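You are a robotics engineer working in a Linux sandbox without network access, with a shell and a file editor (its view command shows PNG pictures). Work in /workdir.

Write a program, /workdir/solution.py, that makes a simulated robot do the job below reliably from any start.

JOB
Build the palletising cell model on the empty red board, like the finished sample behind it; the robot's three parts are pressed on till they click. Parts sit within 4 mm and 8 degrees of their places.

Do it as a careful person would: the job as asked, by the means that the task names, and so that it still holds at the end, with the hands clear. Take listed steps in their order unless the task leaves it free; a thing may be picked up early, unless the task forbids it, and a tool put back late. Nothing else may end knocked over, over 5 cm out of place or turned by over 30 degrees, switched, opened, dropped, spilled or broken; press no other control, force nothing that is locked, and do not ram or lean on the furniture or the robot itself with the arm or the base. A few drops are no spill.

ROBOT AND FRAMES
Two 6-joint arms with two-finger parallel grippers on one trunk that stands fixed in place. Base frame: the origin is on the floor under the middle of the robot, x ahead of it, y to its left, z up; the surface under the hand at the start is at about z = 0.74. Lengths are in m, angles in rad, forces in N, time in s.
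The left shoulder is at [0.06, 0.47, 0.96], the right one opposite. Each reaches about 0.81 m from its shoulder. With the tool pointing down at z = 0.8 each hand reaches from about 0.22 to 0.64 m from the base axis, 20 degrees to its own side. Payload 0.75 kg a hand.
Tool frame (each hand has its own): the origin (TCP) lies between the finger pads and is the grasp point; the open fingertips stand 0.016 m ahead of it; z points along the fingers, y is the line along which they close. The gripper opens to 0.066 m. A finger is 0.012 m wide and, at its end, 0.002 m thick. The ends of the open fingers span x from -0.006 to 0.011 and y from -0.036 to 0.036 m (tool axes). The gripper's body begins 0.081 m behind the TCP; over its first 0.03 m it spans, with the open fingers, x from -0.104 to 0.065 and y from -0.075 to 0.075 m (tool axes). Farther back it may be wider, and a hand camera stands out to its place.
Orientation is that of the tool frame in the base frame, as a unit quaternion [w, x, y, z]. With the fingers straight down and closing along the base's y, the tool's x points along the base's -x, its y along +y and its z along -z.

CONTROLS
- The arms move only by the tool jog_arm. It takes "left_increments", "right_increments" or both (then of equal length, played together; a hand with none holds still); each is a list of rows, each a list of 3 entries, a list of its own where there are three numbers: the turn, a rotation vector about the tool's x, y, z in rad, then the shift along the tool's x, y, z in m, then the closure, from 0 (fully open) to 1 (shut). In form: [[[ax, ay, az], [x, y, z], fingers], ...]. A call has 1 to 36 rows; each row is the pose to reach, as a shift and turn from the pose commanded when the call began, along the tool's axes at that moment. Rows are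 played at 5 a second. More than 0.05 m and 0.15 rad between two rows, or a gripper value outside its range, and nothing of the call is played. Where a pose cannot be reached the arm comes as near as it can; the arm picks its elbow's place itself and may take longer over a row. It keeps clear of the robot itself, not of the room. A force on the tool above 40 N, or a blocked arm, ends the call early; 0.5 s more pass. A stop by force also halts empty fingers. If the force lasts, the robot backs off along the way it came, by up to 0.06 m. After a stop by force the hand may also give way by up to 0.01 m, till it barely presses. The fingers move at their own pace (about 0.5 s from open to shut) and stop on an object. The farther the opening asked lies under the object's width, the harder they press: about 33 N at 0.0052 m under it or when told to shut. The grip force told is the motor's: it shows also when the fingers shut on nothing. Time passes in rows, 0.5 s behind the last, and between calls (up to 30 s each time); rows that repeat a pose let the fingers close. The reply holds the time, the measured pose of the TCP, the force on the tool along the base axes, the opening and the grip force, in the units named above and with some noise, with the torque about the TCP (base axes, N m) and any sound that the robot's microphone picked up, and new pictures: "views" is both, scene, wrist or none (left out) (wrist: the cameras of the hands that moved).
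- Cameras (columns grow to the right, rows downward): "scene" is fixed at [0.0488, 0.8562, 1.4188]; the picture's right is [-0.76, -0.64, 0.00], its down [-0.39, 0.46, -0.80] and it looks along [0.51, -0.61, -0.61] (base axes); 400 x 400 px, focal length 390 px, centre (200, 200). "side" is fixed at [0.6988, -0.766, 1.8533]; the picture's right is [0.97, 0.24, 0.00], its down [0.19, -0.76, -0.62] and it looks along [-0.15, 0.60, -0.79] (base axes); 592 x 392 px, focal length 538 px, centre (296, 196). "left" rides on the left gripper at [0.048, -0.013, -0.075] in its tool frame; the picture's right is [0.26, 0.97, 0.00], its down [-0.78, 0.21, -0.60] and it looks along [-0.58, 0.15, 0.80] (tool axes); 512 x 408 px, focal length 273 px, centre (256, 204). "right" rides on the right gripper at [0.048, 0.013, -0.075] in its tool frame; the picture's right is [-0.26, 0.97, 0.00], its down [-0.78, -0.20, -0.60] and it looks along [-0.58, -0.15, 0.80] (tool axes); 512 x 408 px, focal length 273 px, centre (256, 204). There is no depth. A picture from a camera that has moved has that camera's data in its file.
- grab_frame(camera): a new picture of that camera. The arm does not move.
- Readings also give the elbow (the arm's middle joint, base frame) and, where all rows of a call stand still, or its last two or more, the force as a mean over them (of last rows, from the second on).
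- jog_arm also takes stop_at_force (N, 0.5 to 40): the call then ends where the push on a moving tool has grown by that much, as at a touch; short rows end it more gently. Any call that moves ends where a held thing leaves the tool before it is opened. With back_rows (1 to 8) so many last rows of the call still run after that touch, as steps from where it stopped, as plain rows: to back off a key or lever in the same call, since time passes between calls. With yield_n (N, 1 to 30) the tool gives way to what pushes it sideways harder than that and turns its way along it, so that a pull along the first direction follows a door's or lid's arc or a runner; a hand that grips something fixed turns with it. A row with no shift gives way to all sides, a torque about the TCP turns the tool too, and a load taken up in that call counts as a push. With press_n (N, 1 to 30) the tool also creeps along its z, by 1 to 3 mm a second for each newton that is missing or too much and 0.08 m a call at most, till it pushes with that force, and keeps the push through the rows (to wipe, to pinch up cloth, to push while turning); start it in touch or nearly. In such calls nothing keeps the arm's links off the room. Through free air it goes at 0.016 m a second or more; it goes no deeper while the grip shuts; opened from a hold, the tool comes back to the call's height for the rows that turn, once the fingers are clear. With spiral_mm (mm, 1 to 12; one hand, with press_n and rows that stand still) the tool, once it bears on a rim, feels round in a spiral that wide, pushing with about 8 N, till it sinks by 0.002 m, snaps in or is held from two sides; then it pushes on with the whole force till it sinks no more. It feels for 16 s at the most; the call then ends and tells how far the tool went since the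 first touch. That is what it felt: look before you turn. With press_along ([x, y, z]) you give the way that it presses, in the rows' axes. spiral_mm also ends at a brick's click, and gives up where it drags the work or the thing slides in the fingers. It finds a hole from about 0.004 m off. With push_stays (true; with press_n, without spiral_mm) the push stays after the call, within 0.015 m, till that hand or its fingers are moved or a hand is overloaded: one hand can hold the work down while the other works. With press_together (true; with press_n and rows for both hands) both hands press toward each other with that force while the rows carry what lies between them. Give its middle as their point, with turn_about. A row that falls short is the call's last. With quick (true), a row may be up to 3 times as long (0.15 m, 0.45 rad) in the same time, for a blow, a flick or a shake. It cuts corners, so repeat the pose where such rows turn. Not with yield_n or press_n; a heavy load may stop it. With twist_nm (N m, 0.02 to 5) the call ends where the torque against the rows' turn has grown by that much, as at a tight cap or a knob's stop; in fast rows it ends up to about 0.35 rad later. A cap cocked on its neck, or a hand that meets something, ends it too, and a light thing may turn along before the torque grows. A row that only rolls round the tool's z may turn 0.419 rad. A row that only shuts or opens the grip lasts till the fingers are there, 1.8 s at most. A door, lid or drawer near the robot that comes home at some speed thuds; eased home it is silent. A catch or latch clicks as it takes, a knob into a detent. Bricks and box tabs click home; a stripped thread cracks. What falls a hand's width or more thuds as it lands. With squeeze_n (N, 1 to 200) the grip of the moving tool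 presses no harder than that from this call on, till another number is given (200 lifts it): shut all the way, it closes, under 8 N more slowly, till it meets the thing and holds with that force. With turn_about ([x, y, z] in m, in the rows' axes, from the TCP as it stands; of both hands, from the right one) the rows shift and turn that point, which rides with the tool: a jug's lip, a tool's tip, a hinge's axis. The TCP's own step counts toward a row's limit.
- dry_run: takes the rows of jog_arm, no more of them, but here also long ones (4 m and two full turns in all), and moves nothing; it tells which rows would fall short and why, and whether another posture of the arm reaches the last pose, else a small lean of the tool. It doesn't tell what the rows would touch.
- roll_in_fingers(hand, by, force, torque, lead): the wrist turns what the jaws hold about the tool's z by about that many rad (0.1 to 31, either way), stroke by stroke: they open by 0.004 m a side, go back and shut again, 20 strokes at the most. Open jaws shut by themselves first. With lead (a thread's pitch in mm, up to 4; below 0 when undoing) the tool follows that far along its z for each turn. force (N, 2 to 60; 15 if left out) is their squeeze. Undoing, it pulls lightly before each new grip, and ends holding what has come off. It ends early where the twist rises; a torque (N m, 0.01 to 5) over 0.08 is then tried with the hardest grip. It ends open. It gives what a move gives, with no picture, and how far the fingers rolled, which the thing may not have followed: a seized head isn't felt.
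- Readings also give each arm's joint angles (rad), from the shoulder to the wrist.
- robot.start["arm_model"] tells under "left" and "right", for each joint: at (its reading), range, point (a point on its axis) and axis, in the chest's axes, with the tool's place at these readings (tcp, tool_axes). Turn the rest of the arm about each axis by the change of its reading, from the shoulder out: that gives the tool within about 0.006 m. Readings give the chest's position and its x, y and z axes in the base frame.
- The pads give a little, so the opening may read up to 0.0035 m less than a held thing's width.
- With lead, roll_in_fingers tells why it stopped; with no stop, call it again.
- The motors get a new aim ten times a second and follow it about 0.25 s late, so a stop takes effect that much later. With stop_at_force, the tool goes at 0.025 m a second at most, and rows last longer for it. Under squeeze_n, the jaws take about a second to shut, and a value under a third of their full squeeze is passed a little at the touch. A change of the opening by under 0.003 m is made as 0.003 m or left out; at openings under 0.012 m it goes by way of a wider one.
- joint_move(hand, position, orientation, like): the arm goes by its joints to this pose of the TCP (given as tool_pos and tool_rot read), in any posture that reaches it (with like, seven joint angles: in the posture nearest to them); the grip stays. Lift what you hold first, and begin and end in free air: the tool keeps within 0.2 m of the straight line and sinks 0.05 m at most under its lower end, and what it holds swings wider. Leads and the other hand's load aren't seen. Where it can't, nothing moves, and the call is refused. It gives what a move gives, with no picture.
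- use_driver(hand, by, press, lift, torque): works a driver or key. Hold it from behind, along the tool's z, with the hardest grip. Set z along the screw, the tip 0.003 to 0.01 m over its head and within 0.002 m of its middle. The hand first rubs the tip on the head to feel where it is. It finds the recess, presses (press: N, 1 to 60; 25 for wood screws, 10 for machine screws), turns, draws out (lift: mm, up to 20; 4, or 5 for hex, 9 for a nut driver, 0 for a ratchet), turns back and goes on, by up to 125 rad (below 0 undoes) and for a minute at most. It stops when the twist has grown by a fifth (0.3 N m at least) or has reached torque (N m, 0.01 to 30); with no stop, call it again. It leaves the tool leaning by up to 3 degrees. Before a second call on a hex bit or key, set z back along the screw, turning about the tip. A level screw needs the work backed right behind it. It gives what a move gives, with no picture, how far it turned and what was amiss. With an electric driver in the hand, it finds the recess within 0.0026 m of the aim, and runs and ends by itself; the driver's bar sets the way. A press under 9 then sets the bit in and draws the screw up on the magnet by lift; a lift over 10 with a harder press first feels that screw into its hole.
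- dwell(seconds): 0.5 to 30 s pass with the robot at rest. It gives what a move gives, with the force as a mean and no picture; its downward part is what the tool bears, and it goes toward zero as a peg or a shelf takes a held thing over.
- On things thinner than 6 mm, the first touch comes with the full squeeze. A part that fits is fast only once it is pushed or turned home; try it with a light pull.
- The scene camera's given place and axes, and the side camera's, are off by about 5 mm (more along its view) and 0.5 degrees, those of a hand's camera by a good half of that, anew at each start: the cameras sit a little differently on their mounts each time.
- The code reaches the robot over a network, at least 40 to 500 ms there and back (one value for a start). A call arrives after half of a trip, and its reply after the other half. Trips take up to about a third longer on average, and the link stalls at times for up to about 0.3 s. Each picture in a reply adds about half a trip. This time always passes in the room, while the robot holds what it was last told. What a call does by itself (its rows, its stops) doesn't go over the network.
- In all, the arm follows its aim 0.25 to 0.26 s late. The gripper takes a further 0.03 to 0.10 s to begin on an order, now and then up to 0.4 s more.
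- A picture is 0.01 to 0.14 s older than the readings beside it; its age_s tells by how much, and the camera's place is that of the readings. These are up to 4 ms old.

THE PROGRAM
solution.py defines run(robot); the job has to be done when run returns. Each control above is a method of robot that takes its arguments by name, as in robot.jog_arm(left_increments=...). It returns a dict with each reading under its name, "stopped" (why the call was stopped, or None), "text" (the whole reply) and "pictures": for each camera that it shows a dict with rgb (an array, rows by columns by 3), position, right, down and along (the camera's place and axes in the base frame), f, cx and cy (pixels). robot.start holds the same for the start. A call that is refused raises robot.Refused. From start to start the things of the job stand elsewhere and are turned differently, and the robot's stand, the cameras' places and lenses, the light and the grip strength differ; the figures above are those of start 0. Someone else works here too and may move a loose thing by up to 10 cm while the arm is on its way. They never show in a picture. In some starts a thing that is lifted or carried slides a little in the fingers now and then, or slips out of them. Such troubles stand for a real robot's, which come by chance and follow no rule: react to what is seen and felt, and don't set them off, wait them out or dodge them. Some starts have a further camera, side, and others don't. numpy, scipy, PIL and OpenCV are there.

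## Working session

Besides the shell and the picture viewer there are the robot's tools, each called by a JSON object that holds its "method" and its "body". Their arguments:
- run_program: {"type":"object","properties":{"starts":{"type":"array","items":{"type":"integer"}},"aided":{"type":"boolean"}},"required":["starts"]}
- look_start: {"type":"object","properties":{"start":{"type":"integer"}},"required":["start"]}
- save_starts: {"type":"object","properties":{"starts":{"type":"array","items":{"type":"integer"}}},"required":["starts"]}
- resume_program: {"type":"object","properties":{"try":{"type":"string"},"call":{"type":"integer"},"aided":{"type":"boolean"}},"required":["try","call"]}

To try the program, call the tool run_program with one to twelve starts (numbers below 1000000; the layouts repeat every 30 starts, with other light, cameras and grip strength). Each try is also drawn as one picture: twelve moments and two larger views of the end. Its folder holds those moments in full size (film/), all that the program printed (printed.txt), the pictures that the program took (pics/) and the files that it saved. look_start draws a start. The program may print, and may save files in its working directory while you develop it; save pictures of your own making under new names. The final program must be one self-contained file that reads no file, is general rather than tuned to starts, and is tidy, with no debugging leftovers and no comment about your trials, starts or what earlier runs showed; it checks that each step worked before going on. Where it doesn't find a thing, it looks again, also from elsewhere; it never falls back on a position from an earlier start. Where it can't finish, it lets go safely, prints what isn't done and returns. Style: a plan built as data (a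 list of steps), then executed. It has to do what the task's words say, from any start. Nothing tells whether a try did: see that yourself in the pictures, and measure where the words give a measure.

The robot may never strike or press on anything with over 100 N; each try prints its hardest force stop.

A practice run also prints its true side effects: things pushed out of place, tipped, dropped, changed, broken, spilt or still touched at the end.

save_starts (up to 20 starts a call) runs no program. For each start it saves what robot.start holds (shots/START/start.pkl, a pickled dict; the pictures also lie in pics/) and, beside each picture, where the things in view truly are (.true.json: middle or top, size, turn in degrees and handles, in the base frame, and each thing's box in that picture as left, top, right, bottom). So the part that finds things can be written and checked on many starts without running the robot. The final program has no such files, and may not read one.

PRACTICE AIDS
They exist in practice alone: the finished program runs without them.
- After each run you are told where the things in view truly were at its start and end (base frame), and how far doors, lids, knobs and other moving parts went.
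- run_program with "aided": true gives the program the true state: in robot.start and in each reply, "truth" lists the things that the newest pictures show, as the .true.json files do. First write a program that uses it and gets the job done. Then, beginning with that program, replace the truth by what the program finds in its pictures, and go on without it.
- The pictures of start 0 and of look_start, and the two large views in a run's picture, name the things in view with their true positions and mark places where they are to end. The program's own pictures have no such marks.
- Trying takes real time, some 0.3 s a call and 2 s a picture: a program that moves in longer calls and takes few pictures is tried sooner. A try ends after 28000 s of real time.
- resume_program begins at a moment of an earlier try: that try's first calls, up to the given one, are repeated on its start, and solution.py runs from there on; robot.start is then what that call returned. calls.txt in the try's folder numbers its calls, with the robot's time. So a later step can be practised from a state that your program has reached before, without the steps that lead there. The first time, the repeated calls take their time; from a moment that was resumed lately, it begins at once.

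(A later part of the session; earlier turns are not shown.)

```bash
cd /workdir && cat src/l_mover.py src/m_scout.py
```

```text
# ---------------------------------------------------------------- getting about

PARK = np.array([0, -0.3, 1.7, 0, 1.6, 0])


@functools.lru_cache(maxsize=None)
def outlooks():
    """Camera poses round a point that show it in the part of the picture which the fingers leave free."""
    sights = [rot_z(bearing * DEG) @ rot_y((90 + dip) * DEG) for bearing in range(0, 360, 20) for dip in range(20, 90, 15)]
    return np.array([[pose(R @ rot_z(roll * DEG) @ rot(-17 * DEG * X), -distance * R[:, 2]) for roll in range(0, 360, 30)]
                     for R in sights for distance in (0.15, 0.2, 0.26, 0.33, 0.42)])


def thinned(points, spacing):
    return points[np.unique(np.round(points / spacing), axis=0, return_index=True)[1]]


class Mover:
    """Moves one arm about without touching anything, as things stand when it is made."""

    def __init__(self, world, arm, blind=False):
        self.world, self.arm, self.other = world, arm, world.other(arm)
        self.relief = world.relief(more=[UNSEEN] * blind)
        self.carried = world.carried(arm)
        self.few = thinned(self.carried, 0.02)
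        self.other_balls = self.balls(self.other, self.other.pose, thinned(world.carried(self.other), 0.02))

    @staticmethod
    def balls(arm, tools, points):
        centres, radii = arm_balls(arm.side, tools)
        return np.concatenate([centres, apply_all(tools, points)], -2), np.r_[radii, [0.006] * len(points)]

    def apart(self, tools):
        return balls_apart(self.balls(self.arm, tools, self.few), self.other_balls)

    def crowding(self, tools):
        apart = self.apart(tools)
        return self.relief.crowding(self.arm.side, tools, self.carried) + sum(w * (apart < m + 0.005) for m, w in MARGINS)

    def tools_along(self, stops):
        return np.array([self.arm.calibration.tool(q) for a, b in zip(stops, stops[1:]) for q in [a, *joint_line(a, b, 0.05)]])

    def above(self, q, least=0.0):
        """The joint readings at which the hand is clear, as little as may be above where it is at q."""
        calibration, options = self.arm.calibration, []
        T = calibration.tool(q)
        for height in np.arange(0, 0.2, 0.015):
            q = calibration.joints(shifted(T, height * Z), q)
            if height >= least:
                options.append((self.relief.crowding(self.arm.side, shifted(calibration.tool(q), -0.005 * Z), self.carried), height, q))
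                if options[-1][0] == 0:
                    break
        return min(options, key=lambda option: option[:2])[2]

    def rise(self):
        q = self.above(self.arm.q)
        if np.abs(q - self.arm.q).max() > 0.015:
            self.arm.glide(self.arm.calibration.tool(q), 0.02)

    def way_to(self, goal):
        """Joint readings to pass on the way; they are bent away from the straight line till it is clear."""
        start, random = self.arm.q, np.random.default_rng(0)
        ends = self.crowding(self.tools_along([start, start]))[0] + self.crowding(self.tools_along([goal, goal]))[0]

        def rate(stops):
            crowding = self.crowding(self.tools_along([start, *stops, goal]))
            return crowding.sum() + 0.02 * len(crowding), crowding.sum() <= 2 * ends + 2, crowding.max(), stops

        best = rate([])
        for attempt in range(200):
            if best[1]:
                break
            stops = best[3] if len(best[3]) and attempt % 3 else start + np.outer(np.sort(random.random(2)) ** [2, 0.5], goal - start)
            change = random.normal(size=(2, 6)) * [0.2, 0.2, 0.25, 0.2, 0.3, 0.4] - [0, 0.25, 0, 0, 0, 0]
            stops = np.clip(stops + change * random.random((2, 1)) * (0.5 + attempt / 100), JOINT_LOW + 0.3, JOINT_HIGH - 0.05)
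            best = min(best, rate(stops), key=lambda option: option[0])
        if best[2] >= 100 > ends:
            raise Trouble("there is no free way for the arm")
        return [*best[3], goal]

    def make_room(self, *stops):
        """Sends the other hand home if it is idle and near this one's way."""
        if (not self.world.riders(self.other) and np.abs(self.other.q - PARK).max() > 0.1
                and self.apart(self.tools_along([self.arm.q, *stops])).min() < 0.06):
            Mover(self.world, self.other).travel(PARK, False)
            self.__init__(self.world, self.arm)

    def travel(self, goal, first_right=True):
        self.rise()
        if first_right:
            self.make_room(goal)
        for q in self.way_to(goal):
            self.arm.swing(q)
        for thing in self.world.riders(self.arm):
            thing.disturb(0.7 * DEG, 0.5 * MM)

    def joints(self, tool):
        cost, q = posture_costs(self.arm, tool, True)
        if cost == np.inf:
            raise Trouble("that is out of the arm's reach")
        return self.arm.calibration.joints(tool, q)

    def approach(self, tool, least):
        """Goes to a clear place straight above that pose of the tool."""
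        q = self.joints(tool)
        high = self.above(q, least)
        self.make_room(high, q)
        self.travel(high)

    def hidden(self, points, eyes, but):
        """The share of the points that something hides from each eye."""
        scene = self.world.scene(but) + [(shape, self.other.pose) for shape in (BODY, fingers(round(self.other.width / MM)))]
        centres, radii = (values[-6:] for values in arm_balls(self.other.side, self.other.pose))
        shares = []
        for point in points:
            rays, to = eyes - point, centres - point
            along = np.clip(rays @ to.T / (rays ** 2).sum(1, keepdims=True), 0, 1)
            blocked = (np.linalg.norm(along[..., None] * rays[:, None] - to, axis=2) < radii).any(1)
            for shape, T in scene:
                blocked |= shape.cast(apply(inv(T), point), rays @ T[:3, :3])[0] < 1
            shares.append(blocked)
        return np.mean(shares, 0)

    def outlook(self, points, but=(), earlier=(), distance=0.15, dip=35 * DEG):
        """The cost and joint readings of the best view of the points, from another side than the earlier eyes."""
        centre, cameras = points.mean(0), outlooks().copy()
        offsets = cameras[:, 0, :3, 3].copy()
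        cameras[..., :3, 3] += centre
        tools = cameras @ inv(self.world.cameras[self.arm].local)
        costs, q = posture_costs(self.arm, tools, True)
        view_costs = (8 * np.abs(np.linalg.norm(offsets, axis=1) - distance) + 4 * self.hidden(points, centre + offsets, but)
                      + (np.arcsin(unit(offsets)[:, 2]) - dip) ** 2
                      + sum(2 * np.maximum(unit(offsets) @ unit(eye - centre), 0) ** 4 for eye in earlier))
        costs = (0.5 * costs + view_costs[:, None] + 0.08 * np.abs(q - self.arm.q).sum(-1)).ravel()
        order = np.argsort(costs)[:np.isfinite(costs).sum()]
        for batch in np.array_split(order, len(order) // 40 + 1):
            poses = tools.reshape(-1, 4, 4)[batch]
            clear = (self.crowding(poses) == 0) & (self.apart(poses) > 0.04)
            if clear.any():
                return costs[batch[clear][0]], q.reshape(-1, 6)[batch[clear][0]]
        return np.inf, None


# ---------------------------------------------------------------- looking about

SURVEY = np.array([[0.9, 0.5, 0.9, 0, 2.0, -0.5], [0.5, 0.5, 0.9, 0, 1.6, -0.9],
                   [0.2, 0.3, 1.2, 0, 1.9, -0.2], [-0.1, 0.2, 1.3, 0, 2.0, -0.3]])
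LOOKOUTS = np.array([(x, y, TABLE_Z) for x in (0.33, 0.52, 0.72) for y in np.arange(-0.6, 0.61, 0.2)])


def some(points, count=8):
    return points[np.linspace(0, len(points) - 1, count).astype(int)]


class Scout:
    """Decides where to look from, and finds things again that are not where they were."""

    def __init__(self, world):
        self.world = world

    def survey(self):
        world = self.world
        for arm in world.arms:
            arm.grip(FULL_OPENING)
            Mover(world, arm, True).travel(PARK)
        for arm in world.arms:
            first = arm.look()
            for q in SURVEY:
                Mover(world, arm, True).travel(q)
                if arm not in world.cameras:
                    world.mount_camera(arm, [first, arm.look()])
                world.look(arm)
            Mover(world, arm, True).travel(PARK)
        for thing in world.things:
            if thing.lost:
                world.search(thing, world.views)
        self.hunt([thing for thing in world.things if thing.lost])

    def go_and_look(self, arms, points, blind=False, **wishes):
        """Takes the best picture of the points that one of these arms can get; None if there is none."""
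        movers = [Mover(self.world, arm, blind) for arm in arms if not self.world.riders(arm)]
        _, q, mover = min([(*mover.outlook(points, **wishes), mover) for mover in movers],
                          key=lambda option: option[0], default=(0, None, None))
        if q is None:
            return None
        mover.travel(q, len(arms) > 1)
        mover.arm.grip(FULL_OPENING)
        return self.world.look(mover.arm)

    def hunt(self, things, near=None):
        """Looks for lost things all over the table, beginning near a place, till they are found."""
        world, views = self.world, []
        places = LOOKOUTS if near is None else [near, near, *sorted(LOOKOUTS, key=lambda place: norm(place - near))]
        for place in places:
            if not any(thing.lost for thing in things):
                break
            eyes = [view.pose[:3, 3] for view in views if view.sees(place, world.scene())]
            if len(eyes) < 2:
                view = self.go_and_look(world.arms, (place + 0.01 * Z)[None], True, earlier=eyes, distance=0.3, dip=65 * DEG)
                if view:
                    views.append(view)
                    self.take_bearings(view)
                    for thing in things:
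                        if thing.lost:
                            world.search(thing, [view])

    def take_bearings(self, view, but=None):
        """Learns how the camera lies from the largest known things in its picture."""
        world = self.world
        marks = [thing for thing in world.things if thing.known and not thing.parent and thing is not but
                 and thing.kind.name != "sample" and view.shows(thing, -100 if thing is world.board else 20)
                 and norm(thing.middle - view.pose[:3, 3]) < 0.22 + 3 * thing.kind.shape.radius]
        for thing in sorted(marks, key=lambda thing: -thing.kind.shape.radius)[:2]:
            world.sight(thing, view, thing.disturbed)

    def relocate(self, thing, view):
        """Searches the picture for a thing that did not show at its place; tells whether it was found."""
        thing.lost = True
        found = self.world.search(thing, [view])
        thing.lost = False
        return found

    def expect(self, view, thing):
        """Brings the thing up to date from the picture and tells whether it showed; trouble if it has gone."""
        world = self.world
        before, carrier = thing.pose, thing.parent if isinstance(thing.parent, Thing) else None
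        self.take_bearings(view, carrier or thing)
        if carrier and world.sight(carrier, view, True) is False:
            self.relocate(carrier, view)
        seen = world.sight(thing, view, True)
        if seen is False and not thing.parent and not self.relocate(thing, view):
            world.lose(thing)
            raise Trouble(f"the {thing.kind.name} is not where it was")
        if norm(apply(before, thing.kind.shape.middle) - thing.middle) > 0.025:
            raise Trouble(f"the {thing.kind.name} has moved")
        return bool(seen) or seen is False and not thing.parent

    def check_round(self, view, point, but):
        """Makes sure that the loose things near the point are where they were."""
        for thing in self.world.things[2:]:
            if (thing.known and not thing.parent and thing not in but and view.shows(thing, 20)
                    and norm((thing.middle - point)[:2]) < 0.14 + thing.kind.shape.radius
                    and self.world.sight(thing, view, True) is False):
                self.relocate(thing, view)

    def inspect(self, thing):
        """Looks at the thing from several sides, till it is sure which way round it lies."""
        eyes = []
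        while not thing.way_known and len(eyes) < 5:
            view = self.go_and_look(self.world.arms, some(apply(thing.pose, thing.kind.load)), but=[thing], earlier=eyes,
                                    dip=(70 if thing.kind.name == "base" else 40) * DEG)
            if not view:
                break
            eyes.append(view.pose[:3, 3])
            self.expect(view, thing)
        thing.evidence[0] += 25
```

```bash
cd /workdir && cat src/n_hands.py src/o_builder.py src/p_run.py; cat dev/lab.py
```

```text
# ---------------------------------------------------------------- handling the parts

Place = namedtuple("Place", "support seat depth clicks aside")
GRIP_ERROR = 0.0045
IN_SOCKET = spread(0.6 * DEG, 0.35 * MM)


def way_out(tool):
    """The direction nearest to straight up in which open fingers slide off a part."""
    return unit(Z - tool[2, 1] * tool[:3, 1])


def misfit(thing, T):
    """How far the thing is from the pose T: the distance of its middle, and the angle."""
    kind, R = thing.kind, T[:3, :3].T @ thing.pose[:3, :3]
    angle = math.acos(min(1, R[2, 2])) if kind.round else min(norm(rotvec(R @ spin[:3, :3])) for spin in kind.spins)
    return norm((thing.middle - apply(T, kind.shape.middle)) * [1, 1, 0.6]), angle


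class Hands:
    """Picks parts up, passes them over and puts them in place, checking each move."""

    def __init__(self, world, scout):
        self.world, self.scout = world, scout

    def see(self, arm, thing):
        return self.scout.expect(self.world.look(arm), thing)

    def close_on(self, thing, hold, away, seen):
        """Brings the open fingers round the part, coming against the direction away, and shuts them."""
        arm, world = hold.arm, self.world
        arm.grip(opening_for(hold.width))
        arm.come(thing.pose @ hold.tool, away, 0.018, 0.002)
        if not (self.see(arm, thing) or seen):
            view = self.scout.go_and_look([world.other(arm)], some(apply(thing.pose, thing.kind.load)), but=[thing])
            if not (view and self.scout.expect(view, thing)):
                raise Trouble(f"the {thing.kind.name} does not show where the fingers are to close")
        arm.come(thing.pose @ hold.tool, away, 0, 0.001)
        if norm(apply(thing.pose @ hold.tool, PAD) - apply(arm.pose, PAD)) > 0.004:
            raise Trouble("something is in the fingers' way")
        arm.grip(0)
        if abs(arm.width + 0.001 - hold.width) > GRIP_ERROR:
            raise Trouble(f"the fingers did not close on the {thing.kind.name} as they should")
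        self.take(arm, thing, apply(hold.tool, PAD))

    def take(self, arm, thing, pinched):
        """The part rides with the hand from now on; the fingers have drawn its pinched point to their middle."""
        tool, point = arm.pose, apply(thing.pose, pinched)
        thing.attach(arm)
        thing.loosen(spread(0.8 * DEG, [0.5 * MM, 2 * MM, 0.5 * MM], tool[:3, :3], point - thing.pose[:3, 3]))
        across_pads = tool[:3, 1] @ (slopes_at(thing, point) - slopes_at(arm, point))[3:]
        weight = np.array([[(0.3 * MM) ** -2]])
        self.world.belief.learn(across_pads[None], weight, weight[0] * (tool[:3, 1] @ (tool[:3, 3] - point)))

    def let_go(self, arm, away=None, distance=0.03):
        """Opens the fingers a little and draws them off."""
        if arm.closure == 1:
            arm.grip(opening_for(arm.width + 0.001))
        arm.glide(shifted(arm.pose, distance * (way_out(arm.pose) if away is None else away)), 0.008, False)

    def pick(self, thing, hold):
        arm, world, rack = hold.arm, self.world, thing.parent
        Mover(world, arm).rise()
        arm.grip(FULL_OPENING)
        Mover(world, arm).approach(thing.pose @ hold.tool, 0.04)
        view = world.look(arm)
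        seen = self.scout.expect(view, thing)
        self.scout.check_round(view, thing.middle, [thing, rack])
        tool = thing.pose @ hold.tool
        if hold_costs(arm, tool[None], np.array([hold.width]), world.relief([thing]), True)[0] == np.inf:
            raise Trouble(f"there is no room to take the {thing.kind.name} that way")
        try:
            self.close_on(thing, hold, way_out(tool), seen)
        except Trouble:
            thing.disturb(2 * DEG, 2 * MM)
            self.let_go(arm)
            raise
        arm.glide(shifted(arm.pose, 0.02 * Z), 0.003, False)
        if rack:
            rack.disturb(0.5 * DEG, 0.7 * MM)
        Mover(world, arm).rise()

    def hand_over(self, thing, meeting):
        world, giver, hold = self.world, thing.parent, meeting.taker
        taker, mover = hold.arm, Mover(self.world, thing.parent)
        mover.travel(mover.joints(meeting.giver_pose))
        self.see(giver, thing)
        Mover(world, taker).rise()
        taker.grip(FULL_OPENING)
        mover = Mover(world, taker)
        mover.travel(mover.joints(thing.pose @ hold.tool @ pose(p=-0.06 * Z)))
        thing.disturbed = True
        seen = self.see(taker, thing)
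        if hands_apart(inv(thing.local), giver.width, hold.tool, hold.width) < 0.01:
            raise Trouble(f"the {thing.kind.name} has slid, and leaves no room for the other hand")
        try:
            self.close_on(thing, hold, -(thing.pose @ hold.tool)[:3, 2], seen)
        except Trouble:
            self.let_go(taker, -taker.pose[:3, 2], 0.06)
            raise
        giver.rest()
        self.let_go(giver, -giver.pose[:3, 2], 0.06)
        taker.rest()
        thing.disturb(1.5 * DEG, 0.7 * MM)

    def put(self, thing, place):
        """Sets the held part down at the place, lets go and tells whether it sits right."""
        world, arm, other = self.world, thing.parent, self.world.other(thing.parent)

        def goal(height=0.0):
            return shifted(place.support.pose @ place.seat if place.support else place.seat, height * Z)

        def tool(height):
            return goal(height) @ inv(thing.local)

        def look(eyes):
            seen = False
            for eye in eyes:
                view = world.look(eye)
                self.check_place(view, thing, place)
                seen |= self.scout.expect(view, thing)
            return seen

        hover, aside = place.depth + 0.005, world.board.pose[:3, :3] @ place.aside
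        Mover(world, arm).approach(shifted(tool(hover), aside), 0.015)
        look([arm])
        arm.come(shifted(tool(hover), aside), Z, 0.004, 0.002, thing.local[:3, 3])
        eyes, foot = [arm], thing.kind.load[thing.kind.load[:, 2] < 0.025]
        if place.depth and self.scout.go_and_look([other], some(apply(thing.pose, foot)), but=[thing], dip=30 * DEG,
                                                  earlier=[world.cameras[arm].pose[:3, 3]]):
            eyes.append(other)
        for _ in range(5):
            look(eyes[::-1])
            off = norm((thing.pose[:3, 3] - goal()[:3, 3])[:2])
            arm.settle(tool(hover), 0.0007, thing.local[:3, 3], 0.004)
            if off > 0.004:
                look(eyes[::-1])
                arm.settle(tool(hover), 0.0007, thing.local[:3, 3], 0.004)
            if self.lower(thing, tool, place.depth):
                break
            arm.glide(shifted(arm.pose, (hover - (thing.pose - goal())[2, 3]) * Z), 0.003, False)
            thing.disturb(1 * DEG, 0.5 * MM)
            world.board.disturb(0.2 * DEG, 0.5 * MM)
        else:
            raise Trouble(f"the {thing.kind.name} does not go in")
        clicked = place.clicks and self.press(thing, goal)
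        arm.push(arm.q, goal()[:3, 3], 0 * Z)
        thing.attach(None)
        thing.loosen(spread(1.5 * DEG, 1.5 * MM))
        self.let_go(arm)
        Mover(world, arm).rise()
        arm.grip(FULL_OPENING)
        thing.disturbed = True
        if place.depth:
            world.board.disturb(*((0.7 * DEG, 2 * MM) if place.clicks else (0.2 * DEG, 0.5 * MM)))
        seen = look(eyes[::-1])
        distance, angle = misfit(thing, goal())
        return clicked if place.clicks else seen and distance < 0.0025 and angle < 4 * DEG

    def check_place(self, view, thing, place):
        if place.support not in (None, self.world.board):
            self.world.sight(place.support, view)

    def lower(self, thing, tool, depth):
        """Lowers the held part till it is just over its seat; tells whether it got there."""
        arm, foot = thing.parent, thing.local[:3, 3]
        if not depth:
            arm.settle(tool(0.001), 0.0007, foot, 0.002)
        for height in sorted({max(depth - 0.006, 0.0), 0.0}, reverse=True) if depth else ():
            arm.glide(tool(height), 0.002, False)
            if (apply(arm.pose, foot) - apply(tool(height), foot))[2] > 0.003:
                return False
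        return True

    def press(self, thing, goal):
        """Pushes the part straight down, harder and harder; tells whether it clicked."""
        arm, sideways = thing.parent, np.zeros(3)
        start, q = arm.pose, arm.q
        for force in (8, 16, 22, 27, 31, 35, 45):
            q = arm.calibration.joints(shifted(start, (arm.pose - start)[2, 3] * Z), q)
            reply = arm.push(q, goal()[:3, 3], force * (sideways - Z))
            if "snap" in reply["text"]:
                return True
            if reply["stopped"]:
                break
            sideways += 0.6 * arm.force * [1, 1, 0] / max(force, 16)
        return False


# ---------------------------------------------------------------- working through the plan

MOST_MOVES = 16


class Builder:
    """Carries out the steps of a plan, one checked move at a time."""

    def __init__(self, robot):
        self.world = World(robot)
        self.scout = Scout(self.world)
        self.hands = Hands(self.world, self.scout)
        self.placed, self.moves, self.in_hand = {}, Counter(), None

    def seat(self, step):
        return self.world.board.pose @ step.seat

    def router(self, step, but=(), beside=()):
        relief = self.world.relief(but, [(KINDS[other.kind].shape, self.seat(other)) for other in beside])
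        return Router(self.world.arms, KINDS[step.kind], relief, self.seat(step), step.clicks)

    def access(self, step, beside=()):
        """How awkward it is to put this step's part in place, were those of the other steps there already."""
        router = self.router(step, beside=beside)
        return min([route.cost for route in router.finishes(router.all_holds)[:1]] + [20])

    def ordered(self, plan):
        """The steps in an order in which each leaves room for the later ones, found from the last to the first."""
        alone, left, order = {step.name: self.access(step) for step in plan}, list(plan), []
        while left:
            harms = []
            for step in reversed(left):
                if not any(step.name in other.after for other in left):
                    harms.append((self.access(step, [other for other in left if other is not step]) - alone[step.name], step))
                    if harms[-1][0] < 0.5:
                        break
            last = min(harms, key=lambda harm: harm[0])[1]
            left, order = [step for step in left if step is not last], [last] + order
        return order

    def stock(self, step):
        return [thing for thing in self.world.things if thing.kind.name == step.kind and thing not in self.placed.values()]

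    def best_pick(self, step, lenient):
        """The part that is best taken for the step, and its route."""
        options = [(Route(np.inf, None), None)]
        for thing in self.stock(step):
            if thing.known:
                router = self.router(step, [thing])
                options.append((router.route(router.picks(thing.pose, lenient), lenient), thing))
        return min(options, key=lambda option: option[0].cost)

    def next_pick(self, plan):
        """The first step that can be done now and does not shut out an earlier one, with its part and route."""
        ready = [step for step in plan if step.name not in self.placed and self.moves[step.name] < MOST_MOVES
                 and all(name in self.placed for name in step.after)]
        for lenient in (False, True):
            for i, step in enumerate(ready):
                route, thing = self.best_pick(step, lenient)
                if route.hold and (lenient or all(self.access(skipped, [step]) < self.access(skipped) + 3 for skipped in ready[:i])):
                    return step, thing, route
        return None

    def place_for(self, step, plan, T):
        """The place that the pose T stands for; a part that clicks onto another is measured against that one."""
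        below = next((other for other in plan if step.clicks and other.name in step.after), None)
        support, origin = (self.placed[below.name], self.seat(below)) if below else (self.world.board, self.world.board.pose)
        return Place(support, inv(origin) @ T, step.depth, step.clicks, np.array(step.aside, float))

    def carry_on(self, step, thing, plan):
        """Takes the held part one move nearer to its place."""
        arm, router = thing.parent, self.router(step)
        then = router.route([Hold(arm, inv(thing.local), arm.width + 0.001, 0.0)], True).then
        if then is None or self.moves[step.name] > MOST_MOVES:
            raise Stuck(f"the {step.name} cannot be brought to its place")
        if isinstance(then, Pass):
            self.hands.hand_over(thing, then)
        elif not then.final:
            self.hands.put(thing, Place(None, then.pose, 0.0, False, np.zeros(3)))
        else:
            place = self.place_for(step, plan, then.pose)
            if not self.hands.put(thing, place):
                raise Trouble("it does not sit right")
            if step.depth:
                thing.put(place.support.pose @ place.seat, IN_SOCKET, self.world.board)
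            else:
                thing.attach(self.world.board)
            self.placed[step.name] = thing

    def recover(self):
        """After trouble: notes what has been dropped, and looks for what is lost."""
        world = self.world
        for arm in world.arms:
            if arm.closure == 1 and arm.width < 0.003:
                for thing in world.riders(arm):
                    world.lose(thing, True)
                arm.grip(FINGER_ROOM)
            Mover(world, arm).rise()
        for thing in world.things:
            if thing.lost and not thing.hunted:
                thing.hunted = True
                self.scout.hunt([thing], thing.middle * [1, 1, 0] + TABLE_Z * Z)
                thing.hunted = thing.lost

    def build(self, plan):
        self.scout.survey()
        plan = self.ordered(plan)
        while True:
            held = next((thing for thing in self.world.things if thing.held), None)
            if not held:
                choice = self.next_pick(plan)
                if not choice:
                    return
                step, thing, route = choice
            self.moves[step.name] += 1
            try:
                if held:
                    self.carry_on(step, held, plan)
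                elif not thing.way_known:
                    self.scout.inspect(thing)
                else:
                    self.hands.pick(thing, route.hold)
            except Trouble as trouble:
                print(f"{step.name}: {trouble}")
                self.recover()


class Stuck(Exception):
    """There is no way to go on."""


def run(robot):
    builder = Builder(robot)
    try:
        builder.build(PLAN)
    except (Stuck, Trouble) as trouble:
        print(trouble)
    for arm in builder.world.arms:
        Mover(builder.world, arm).travel(PARK)
    missing = [step.name for step in PLAN if step.name not in builder.placed]
    print("Not done: " + ", ".join(missing) if missing else "The model is built.")

import pickle,time,traceback
SC=np.r_[[1/DEG]*3,[1000]*3]
np.set_printoptions(precision=1,suppress=True,linewidth=200)
T0=time.time();LOG=open('log.txt','w');ST={'n':0,'v':0,'t':0,'d':0}
def say(*a):print(f"[{ST['n']} {ST['t']:.0f}s c{time.process_time():.0f} w{time.time()-T0:.0f}]"+' '*ST['d'],*a,file=LOG,flush=True)
def extra(r):return [l for l in r['text'].split('\n') if l and not l.startswith(('left_','right_','chest','time_s','taken','stops so far','left joints allow','right joints allow'))]
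class Rec:
    def __init__(s,robot):s.robot=robot;s.start=robot.start;s.Refused=robot.Refused
    def __getattr__(s,name):
        if name.startswith('__'):raise AttributeError(name)
        def f(**k):
            ST['n']+=1
            try:r=getattr(s.robot,name)(**k)
            except s.Refused as e:say('REFUSED',name,e,k if name=='joint_move' else '');raise
            ST['t']=r.get('time_s',ST['t'])
            if extra(r) and name!='grab_frame':say('TEXT',name,extra(r))
            if r.get('truth'):ST['truth']=r['truth']
            return r
        return f
def brief(x):
    if isinstance(x,Thing):return f'{x.kind.name}@{x.middle*1000}'
    if isinstance(x,Arm):return x.name
    if isinstance(x,Hold):return f'{x.arm.name} pad{apply(x.tool,PAD)*1000} z{x.tool[:3,2]} w{x.width*1000:.0f} c{x.cost:.1f}'
    if isinstance(x,Pass):return f'pass at {x.giver_pose[:3,3]*1000} to {brief(x.taker)}'
    if isinstance(x,Step):return x.name
    return ''
def traced(cls,name,show=lambda r:r):
    old=getattr(cls,name)
    def f(self,*a,**k):
        say('>',name,*[b for b in map(brief,a) if b]);ST['d']+=1
        try:r=old(self,*a,**k)
        except Exception as e:ST['d']-=1;say('!',name,repr(e));raise
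        ST['d']-=1
        if r is not None:say('<',name,show(r))
        return r
    setattr(cls,name,f)
for c,n in((Hands,'pick'),(Hands,'hand_over'),(Hands,'put'),(Hands,'press'),(Scout,'inspect'),(Scout,'hunt'),(Scout,'relocate'),(Builder,'recover')):traced(c,n)
traced(Builder,'ordered',lambda r:[s.name for s in r])
traced(Builder,'next_pick',lambda r:(r[0].name,brief(r[1]),round(r[2].cost,1),type(r[2].then).__name__))
def patch(cls):
    def deco(f):
        old=getattr(cls,f.__name__);setattr(cls,f.__name__,lambda self,*a,**k:f(old,self,*a,**k))
    return deco
def dump(w,v):
    p=v.picture;im=(255*(p.rgb[...,::-1]/255.)**.7).astype(np.uint8);im=cv2.resize(im,None,fx=2,fy=2,interpolation=cv2.INTER_CUBIC)
    for t in v.tried:
        if t.known:
            L=outline(p,t.kind.shape,t.pose,w.around(t,v),5)
            if len(L.points):
                for q in (p.project(apply(t.pose,L.points))[0]+.5)*2-.5:cv2.circle(im,(int(round(q[0]*8)),int(round(q[1]*8))),8,(0,255,0),-1,cv2.LINE_AA,3)
    cv2.putText(im,f'v{v.n}',(5,25),0,.8,(255,255,255),2);cv2.imwrite(f'v{v.n:03d}.jpg',im,[1,80])
@patch(World)
def look(old,w,arm):
    v=old(w,arm);ST['v']+=1;v.n=ST['v'];v.tried=[];v.call=ST['n']
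    pickle.dump(dict(call=v.call,arm=arm.name,camera=v.pose,f=v.picture.f,things=[(t.kind.name,t.pose,t.known,getattr(t.parent,'name',None),w.belief.doubt(w.slopes_in(v,t))) for t in w.things],hands=[(a.pose,a.width) for a in w.arms]),open(f'v{v.n:03d}.pkl','wb'))
    return v
@patch(World)
def match(old,w,*a,**k):
    m=old(w,*a,**k);ST['m'].append(m);return m
@patch(World)
def sight(old,w,t,v,*a,**k):
    ST['m']=[];T=inv(v.pose)@t.pose;r=old(w,t,v,*a,**k)
    if ST['m'] and ST.get('surveyed') and r is not None:
        m=ST['m'];v.tried.append(t);R=both(v.pose[:3,:3]);say(f'v{v.n} {v.arm.name[0]} {t.kind.name} {r} {m[0].share:.2f}'+(f'/{max(x.share for x in m[1:]):.2f}' if m[1:] else ''),f'n{m[0].count:.0f}',R@twist_between(T,inv(v.pose)@t.pose)*SC,(t.evidence-t.evidence[0])[1:] if len(t.evidence)>1 else '');dump(w,v)
    return r
@patch(World)
def search(old,w,t,vs,*a,**k):
    r=old(w,t,vs,*a,**k);say('search',t.kind.name,r,[round(f.quality,2) for f in w.finds],brief(t) if r else '',[v.n for v in vs][-1]);return r
@patch(Scout)
def survey(old,s):
    old(s);ST['surveyed']=1;w=s.world
    pickle.dump(([(t.kind.name,t.pose) for t in w.things if t.known],[a.calibration.state for a in w.arms]),open('lay.pkl','wb'))
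@patch(Hands)
def lower(old,h,t,tool,depth):
    a=t.parent;o=lambda:(apply(a.pose,t.local[:3,3])-apply(tool(0),t.local[:3,3]))*1000;b=o();f=a.force;r=old(h,t,tool,depth)
    say('lower',r,'depth',depth*1000,'from',b,'to',o(),'F',a.force-f,'tilt',round(math.degrees(math.acos(-a.pose[2,2]))));return r
@patch(Hands)
def take(old,h,a,t,p):
    say('take width',round(a.width*1000,1),'pad off',a.pose[:3,:3].T@(apply(t.pose,p)-apply(a.pose,PAD))*1000,'tilt',round(math.degrees(math.acos(-a.pose[2,2]))));old(h,a,t,p)
@patch(Arm)
def push(old,a,q,point,force,*r):
    T=a.pose;x=old(a,q,point,force,*r)
    if norm(force):say('push',force,'read',a.force,'moved',twist_between(T,a.pose)*SC)
    return x
class Pk(pickle.Pickler):
    def persistent_id(s,o):
        if isinstance(o,type) and globals().get(o.__name__) is o:return('g',o.__name__)
        if isinstance(o,Kind):return('k',o.name)
        if isinstance(o,Rec):return('r',)
        if isinstance(o,Backdrop):return('n',)
        if o is BODY:return('g','BODY')
def keep(b):
    with open(f's{ST["n"]:04d}.pkl','wb') as f:Pk(f).dump(b)
@patch(Builder)
def recover(old,b):keep(b);old(b)
@patch(Builder)
def ordered(old,b,p):keep(b);return old(b,p)
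@patch(Builder)
def build(old,b,p):
    try:old(b,p)
    finally:keep(b)
_misfit=misfit
def misfit(t,T):
    r=_misfit(t,T);say('misfit',t.kind.name,twist_between(T,t.pose)*SC,f'{r[0]*1000:.1f}mm {r[1]/DEG:.1f}deg');return r
_run=run
def run(robot):
    try:_run(Rec(robot))
    except Exception:say(traceback.format_exc());print('CRASH',traceback.format_exc()[-200:])
    finally:say('END')
```

```bash
cd /workdir && cat dev/core.py dev/stats.py dev/sights.py dev/views.py; cat /tmp/a.py; ls -la /tmp/st*.pkl; cat dev/t_plan.py; cat dev/mk.sh; cat dev/truth.py
```

```text
import glob,pickle,sys,time
for f in sorted(glob.glob('/workdir/src/[a-y]_*.py')):
    exec(compile(open(f).read(),f,'exec'),globals())
np.set_printoptions(precision=2,suppress=True,linewidth=220)
def pics(run):
    L=pickle.load(open(f'/workdir/runs/{run}/log.pkl','rb'));out=[]
    for n,k,r in L:
        if n=='grab_frame':
            h=k['camera'];p=Picture(r['pictures'][h]);p.h=h;p.tag=r.get('tag');p.state=r.get('state');p.read=p.camera.copy();p.truth=r.get('truth');p.cmd=r.get('cmd');out.append(p)
    return out
def draw(p,items,others=(),scale=2,crop=None,gamma=0.7,step=2.0):
    im=(255*(p.rgb[...,::-1]/255.)**gamma).astype(np.uint8)
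    im=cv2.resize(im,None,fx=scale,fy=scale,interpolation=cv2.INTER_CUBIC);allpx=[]
    for k,(sh,T) in enumerate(items):
        L=outline(p,sh,T,[x for j,x in enumerate(items) if j!=k]+list(others),step)
        if not len(L.points):continue
        px=(p.project(apply(T,L.points))[0]+.5)*scale-.5;allpx.append(px)
        for q,w in zip(px,L.weight):cv2.circle(im,(int(round(q[0]*8)),int(round(q[1]*8))),7,(0,255,0) if w>.5 else (255,255,0),-1,cv2.LINE_AA,3)
    if crop and allpx:
        a=np.vstack(allpx);c=((a.min(0)+a.max(0))/2).astype(int);r=crop*scale//2
        im=cv2.copyMakeBorder(im,r,r,r,r,0)[c[1]:c[1]+2*r,c[0]:c[0]+2*r].copy()
    return im
sys.path.insert(0,'/workdir/dev')
from mont import mont
class Up(pickle.Unpickler):
    def persistent_load(s,p):return globals()[p[1]] if p[0]=='g' else KINDS[p[1]] if p[0]=='k' else None
def state(run,n=None):
    f=sorted(glob.glob(f'/workdir/runs/{run}/s[0-9]*.pkl'));f=f[-1] if n is None else f[0] if n==0 else f'/workdir/runs/{run}/s{n:04d}.pkl'
    return Up(open(f,'rb')).load()
exec(open('/workdir/dev/refit.py').read())
rng=np.random.default_rng(int(sys.argv[1]))
def feats(p,sh,T,oth):
    L=outline(p,sh,T,oth,3.0)
    if len(L.points)<10:return None
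    px=p.project(apply(T,L.points))[0];o,m=edge_peaks(p,px,L.normals,L.contrast,3)
    sides=px+1.5*np.array([-1,1])[:,None,None]*L.normals;d,pa,n,ix=[v.reshape(2,len(px),*v.shape[1:]) for v in p.cast(sides.reshape(-1,2),[(sh,T)]+oth)]
    return dict(o=o,m=m,w=L.weight,pa=pa,ix=ix,c=L.contrast,dot=(n[0]*n[1]).sum(1))
out=[];K=sorted({s['kind'] for s in S})
for k in K[int(sys.argv[1])::2]:
    sh=KINDS[k].shape
    for s in diverse([s for s in S if s['kind']==k and s['count']>20],12 if k=='board' else 40):
        v=opened(s);oth=others(v,s['i']);m=fit(v.p,sh,s['T'],spread(1*DEG,1.5*MM),oth,6);f=feats(v.p,sh,m.pose,oth)
        if f is None:continue
        out.append(dict(kind=k,true=True,s=(s['run'],s['n'],s['held']),share=m.share,T=m.pose,**f))
        for j in range(3):
            d=unit(rng.normal(size=3)*[1,1,.3])*rng.uniform(4,15)*MM;T=nudged(m.pose,np.r_[0,0,rng.normal()*.05,d]);w=fit(v.p,sh,T,spread(1*DEG,1.5*MM),oth,6)
            e=np.linalg.norm(v.p.project(apply(w.pose,sh.corners))[0]-v.p.project(apply(m.pose,sh.corners))[0],axis=1).mean()
            if e>4 and (f:=feats(v.p,sh,w.pose,oth)):out.append(dict(kind=k,true=False,s=(s['run'],s['n'],s['held']),share=w.share,T=w.pose,e=e,**f))
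pickle.dump(out,open(f'/tmp/st{sys.argv[1]}.pkl','wb'))
exec(open('/workdir/dev/views.py').read())
import re
def collect(run):
    out=[];seen=set();last=None
    for l in open(f'/workdir/runs/{run}/log.txt'):
        m=re.search(r'v(\d+) [lr] ([a-z ]+) (True|False) ([\d.]+)',l)
        if not m or (m[1],m[2]) in seen or float(m[4])<.2:continue
        seen.add((m[1],m[2]));n=int(m[1])
        if last!=n:v=view(run,n);last=n;v.things=[list(t) for t in v.things]
        try:i=index(v,m[2])
        except ValueError:continue
        held=[j for j,t in enumerate(v.things) if t[0].name==m[2] and t[3]]
        if held:i=held[0]
        k,T,c,par=v.things[i];o=others(v,i)
        r=max((fit(v.p,k.shape,T,2*c+spread(.5*DEG,1*MM),o,R) for R in(6,12)),key=lambda r:r.share);v.things[i][1]=r.pose
        if k.name=='board':
            for t in v.things:
                if t[0].name!='board' and not t[3] and (np.abs(apply(inv(T),t[1][:3,3])[:2])<[.17,.11]).all():t[1]=r.pose@inv(T)@t[1]
        out.append(dict(run=run,n=n,kind=k.name,i=i,T=r.pose,share=r.share,count=r.count,held=par,poses=[t[1] for t in v.things],eye=apply(inv(r.pose),v.p.camera[:3,3])-k.shape.middle))
    pickle.dump(out,open(f'/workdir/runs/{run}/sights.pkl','wb'))
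def load(pattern='02[1-9]_*'):return [s for f in sorted(glob.glob(f'/workdir/runs/{pattern}/sights.pkl')) for s in pickle.load(open(f,'rb'))]
def opened(s):
    v=view(s['run'],s['n']);v.things=[(t[0],T,t[2],t[3]) for t,T in zip(v.things,s['poses'])];return v
def diverse(S,count):
    S=sorted(S,key=lambda s:-s['count']);out=[S[0]]
    while len(out)<min(count,len(S)):out.append(max(S,key=lambda s:min(norm(unit(s['eye'])-unit(o['eye']))+.15*(s['run']!=o['run'])+.1*(s['held']!=o['held']) for o in out)*min(1,s['count']/S[0]['count']*2)))
    return out
def tile(p,sh,T,oth,size=480):
    px=p.project(apply(T,sh.corners))[0];lo,hi=np.maximum(px.min(0),0),np.minimum(px.max(0),p.size);c=(lo+hi)/2;r=(hi-lo).max()/2+8;k=size/2/r
    M=np.array([[k,0,size/2-k*c[0]],[0,k,size/2-k*c[1]]]);im=cv2.warpAffine((255*(p.rgb[...,::-1]/255.)**.6).astype(np.uint8),M,(size,size),flags=cv2.INTER_CUBIC)
    L=outline(p,sh,T,oth,max(2,10/k))
    if len(L.points):
        for q,w in zip(p.project(apply(T,L.points))[0]@M[:,:2].T+M[:,2],L.weight):cv2.circle(im,(int(round(q[0]*8)),int(round(q[1]*8))),8,(0,255,0) if w>.5 else (255,255,0),-1,cv2.LINE_AA,3)
    return im
def gallery(S,out='/workdir/view/a.png',cols=4):
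    ims=[]
    for s in S:v=opened(s);ims.append(tile(v.p,KINDS[s['kind']].shape,s['T'],others(v,s['i'])))
    mont(ims,out,cols,labels=[f"{s['run'][-2:]}/{s['n']} {s['share']:.2f}" for s in S])
if __name__=='__main__':
    for r in sys.argv[1:]:collect(r)
exec(open('/workdir/dev/core.py').read())
import json,os
class Vw:pass
def view(run,n):
    d=pickle.load(open(f'/workdir/runs/{run}/v{n:03d}.pkl','rb'));fs=sorted((f for f in glob.glob(f'/workdir/runs/{run}/pics/*.png') if not os.path.basename(f).startswith('000')),key=lambda f:int(os.path.basename(f).split('_')[0]))
    f=fs[n+(3 if n>4 else 1)]
    rgb=cv2.imread(f)[...,::-1].copy();p=Picture(dict(rgb=rgb,right=[1,0,0],down=[0,1,0],along=[0,0,1],position=[0,0,0],f=d['f'],cx=256,cy=204));p.camera=d['camera']
    v=Vw();v.p=p;v.d=d;v.f=f;v.things=[(KINDS[k],T,c,par) for k,T,known,par,c in d['things'] if known]
    v.hands=[(s,T) for (T,w),nm in zip(d['hands'],SIDES) for s in (fingers(round(w*1000)),BODY)[:1 if nm==d['arm'] else 2]]
    return v
def others(v,i,T=None):
    k,U,_,_=v.things[i];return in_the_way(v.p,k.shape,U if T is None else T,[(a.shape,b) for j,(a,b,_,_) in enumerate(v.things) if j!=i]+v.hands)
def index(v,name):
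    c=[(norm(v.p.project(apply(T,k.shape.middle[None]))[0][0]-[256,150])+1000*norm(T[:3,3]-v.p.camera[:3,3]),i) for i,(k,T,_,_) in enumerate(v.things) if k.name==name];return min(c)[1]
SC=np.r_[[1/DEG]*3,[1000]*3]
exec(open('/workdir/dev/core.py').read())
D=[d for i in(0,1) for d in pickle.load(open(f'/tmp/st{i}.pkl','rb'))];N=list(PAINTS)
for k in sorted({d['kind'] for d in D}):
    print(k,np.percentile([d['share'] for d in D if d['kind']==k and d['true']],[0,5,25,50]),np.percentile([d['share'] for d in D if d['kind']==k and not d['true']],[50,75,95,100]))
T={}
for d in D:
    f=(d['m']*np.exp(-.5*(d['o']/.8)**2)).max(1)
    for a,b,x,w,ix in zip(*d['pa'],f,d['w'],d['ix'].T):
        base=.35 if a==b else 1
        key=(N[min(a,b)],N[max(a,b)],'thin' if w<.31*base else '');T.setdefault(key,([],[]))[0 if d['true'] else 1].append(x)
for key,(a,b) in sorted(T.items(),key=lambda x:(x[0][2],-len(x[1][0]))):
    if len(a)>400:print(key,len(a),round(np.mean(a),2),round(np.mean(b),2),round(norm((PAINT_RGB[PAINT[key[0]]]-PAINT_RGB[PAINT[key[1]]])@HUE_FIRST)))
-rw-r--r-- 1 agent agent 27792625 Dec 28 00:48 /tmp/st0.pkl
-rw-r--r-- 1 agent agent 24889531 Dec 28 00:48 /tmp/st1.pkl
exec(open('/workdir/dev/core.py').read())
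def builder(s):
    L,cal=pickle.load(open(f'/workdir/dev/lay_{s}.pkl','rb'))
    class Fake:start=pickle.load(open('/workdir/shots/0/start.pkl','rb'))
    b=Builder(Fake);w=b.world;L=list(L)
    for a,c in zip(w.arms,cal):a.calibration.state=c.copy()
    for t in w.things:
        i=next((i for i,(n,T) in enumerate(L) if n==t.kind.name),None)
        if i is not None:t.put(L.pop(i)[1],ON_THE_LEVEL);t.lost=False
    return b
def desc(T,h):
    t=T@h.tool;return f"{h.arm.name[0]}{math.degrees(math.acos(min(1,-t[2,2]))):.0f}{'v' if t[2,0]<-.1 else ''}"
def short(n):return ''.join(x[:2] for x in n.split())
if __name__=='__main__':
  for s in map(int,sys.argv[1:]):
    b=builder(s);w=b.world;t0=time.time();plan=b.ordered(PLAN);t1=time.time();out=[]
    while (c:=b.next_pick(plan)):
        st,t,r=c;how='P' if isinstance(r.then,Pass) else '' if r.then.final else 'T'
        out.append(f'{short(st.name)}'+(f':{how}{r.cost:.1f}' if how or r.cost>3 else ''));t.put(b.seat(st),IN_SOCKET,w.board);b.placed[st.name]=t
    for st in plan:
        if st.name not in b.placed:
            ro=b.router(st);out.append(f'!!{st.name}(picks {[len(b.router(st,[t]).picks(t.pose,True)) for t in b.stock(st) if t.known]} fin {len(ro.finishes(ro.all_holds))})')
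    print(s,' '.join(out),f'{t1-t0:.0f}+{time.time()-t1:.0f}s',flush=True)
#!/bin/sh
cd /workdir; cat src/[a-y]_*.py dev/lab.py ${1:+dev/$1.py} > solution.py; python -m py_compile solution.py
import json,glob
def things(s):
    seen={}
    for f in sorted(glob.glob(f'/workdir/shots/{s}/pics/*.true.json')):
        for t in json.load(open(f))['things']:
            seen[(t['name'],tuple(t['centre']))]=t
    return list(seen.values())
```

```bash
cd /workdir && export OMP_NUM_THREADS=1 OPENBLAS_NUM_THREADS=1 && python /tmp/a.py
```

```text
base [0.35 0.38 0.41 0.49] [0.15 0.2  0.3  0.45]
beacon [0.65 0.66 0.76 0.78] [0.09 0.16 0.25 0.53]
board [0.56 0.59 0.63 0.68] [0.23 0.32 0.56 0.59]
cabinet [0.51 0.54 0.67 0.72] [0.19 0.33 0.47 0.52]
fence [0.36 0.37 0.41 0.62] [0.26 0.41 0.68 0.74]
fence rack [0.44 0.45 0.5  0.55] [0.28 0.37 0.49 0.59]
forearm [0.4  0.49 0.59 0.65] [0.2  0.31 0.46 0.49]
pallet [0.5  0.51 0.7  0.77] [0.28 0.44 0.6  0.73]
post [0.57 0.61 0.7  0.79] [0.17 0.29 0.78 0.93]
rod rack [0.36 0.38 0.47 0.57] [0.21 0.38 0.47 0.61]
upper arm [0.28 0.33 0.46 0.6 ] [0.13 0.17 0.28 0.37]
wheel [0.4  0.43 0.6  0.67] [0.06 0.12 0.32 0.52]
('slate', 'slate', '') 21964 0.33 0.19 0
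('black', 'black', '') 8656 0.35 0.14 0
('table', 'slate', '') 8145 0.72 0.32 65
('cream', 'cream', '') 6385 0.39 0.16 0
('red', 'black', '') 5154 0.79 0.26 94
('table', 'black', '') 5029 0.8 0.29 83
('red', 'slate', '') 4777 0.7 0.21 87
('table', 'cream', '') 4752 0.74 0.21 53
('yellow', 'yellow', '') 4272 0.4 0.3 0
('grey', 'grey', '') 3345 0.42 0.16 0
('cheese', 'cheese', '') 2899 0.45 0.08 0
('table', 'yellow', '') 2632 0.46 0.21 66
('steel', 'steel', '') 2296 0.38 0.09 0
('table', 'grey', '') 2092 0.61 0.18 47
('slate', 'yellow', '') 2002 0.72 0.42 125
('black', 'grey', '') 1953 0.91 0.39 90
('table', 'red', '') 1884 0.72 0.16 55
('red', 'grey', '') 1784 0.86 0.14 86
('slate', 'black', '') 1696 0.5 0.25 36
('black', 'cream', '') 1646 0.84 0.15 111
('black', 'steel', '') 1467 0.4 0.14 68
('table', 'cheese', '') 1442 0.67 0.1 41
('red', 'yellow', '') 1115 0.74 0.29 89
('red', 'cheese', '') 1044 0.62 0.09 67
('black', 'cheese', '') 920 0.89 0.19 119
('unknown', 'cream', '') 797 0.49 0.29 136
('unknown', 'yellow', '') 792 0.6 0.38 144
('red', 'cream', '') 759 0.72 0.15 94
('cream', 'steel', '') 743 0.39 0.12 49
('unknown', 'black', '') 654 0.59 0.33 26
('grey', 'white', '') 614 0.68 0.28 25
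('red', 'amber', '') 590 0.7 0.09 82
('unknown', 'grey', '') 455 0.6 0.41 115
('green', 'amber', '') 410 0.84 0.15 145
('slate', 'yellow', 'thin') 2535 0.48 0.42 125
('red', 'black', 'thin') 2387 0.6 0.23 94
('slate', 'black', 'thin') 1541 0.31 0.17 36
('red', 'slate', 'thin') 1244 0.43 0.18 87
('table', 'slate', 'thin') 1242 0.49 0.22 65
('black', 'grey', 'thin') 1100 0.81 0.48 90
('table', 'black', 'thin') 961 0.52 0.16 83
('table', 'yellow', 'thin') 557 0.28 0.17 66
('table', 'cream', 'thin') 555 0.44 0.2 53
('black', 'cream', 'thin') 528 0.59 0.14 111
('table', 'red', 'thin') 458 0.73 0.05 55
('table', 'grey', 'thin') 442 0.47 0.11 47
('red', 'grey', 'thin') 431 0.5 0.11 86
```

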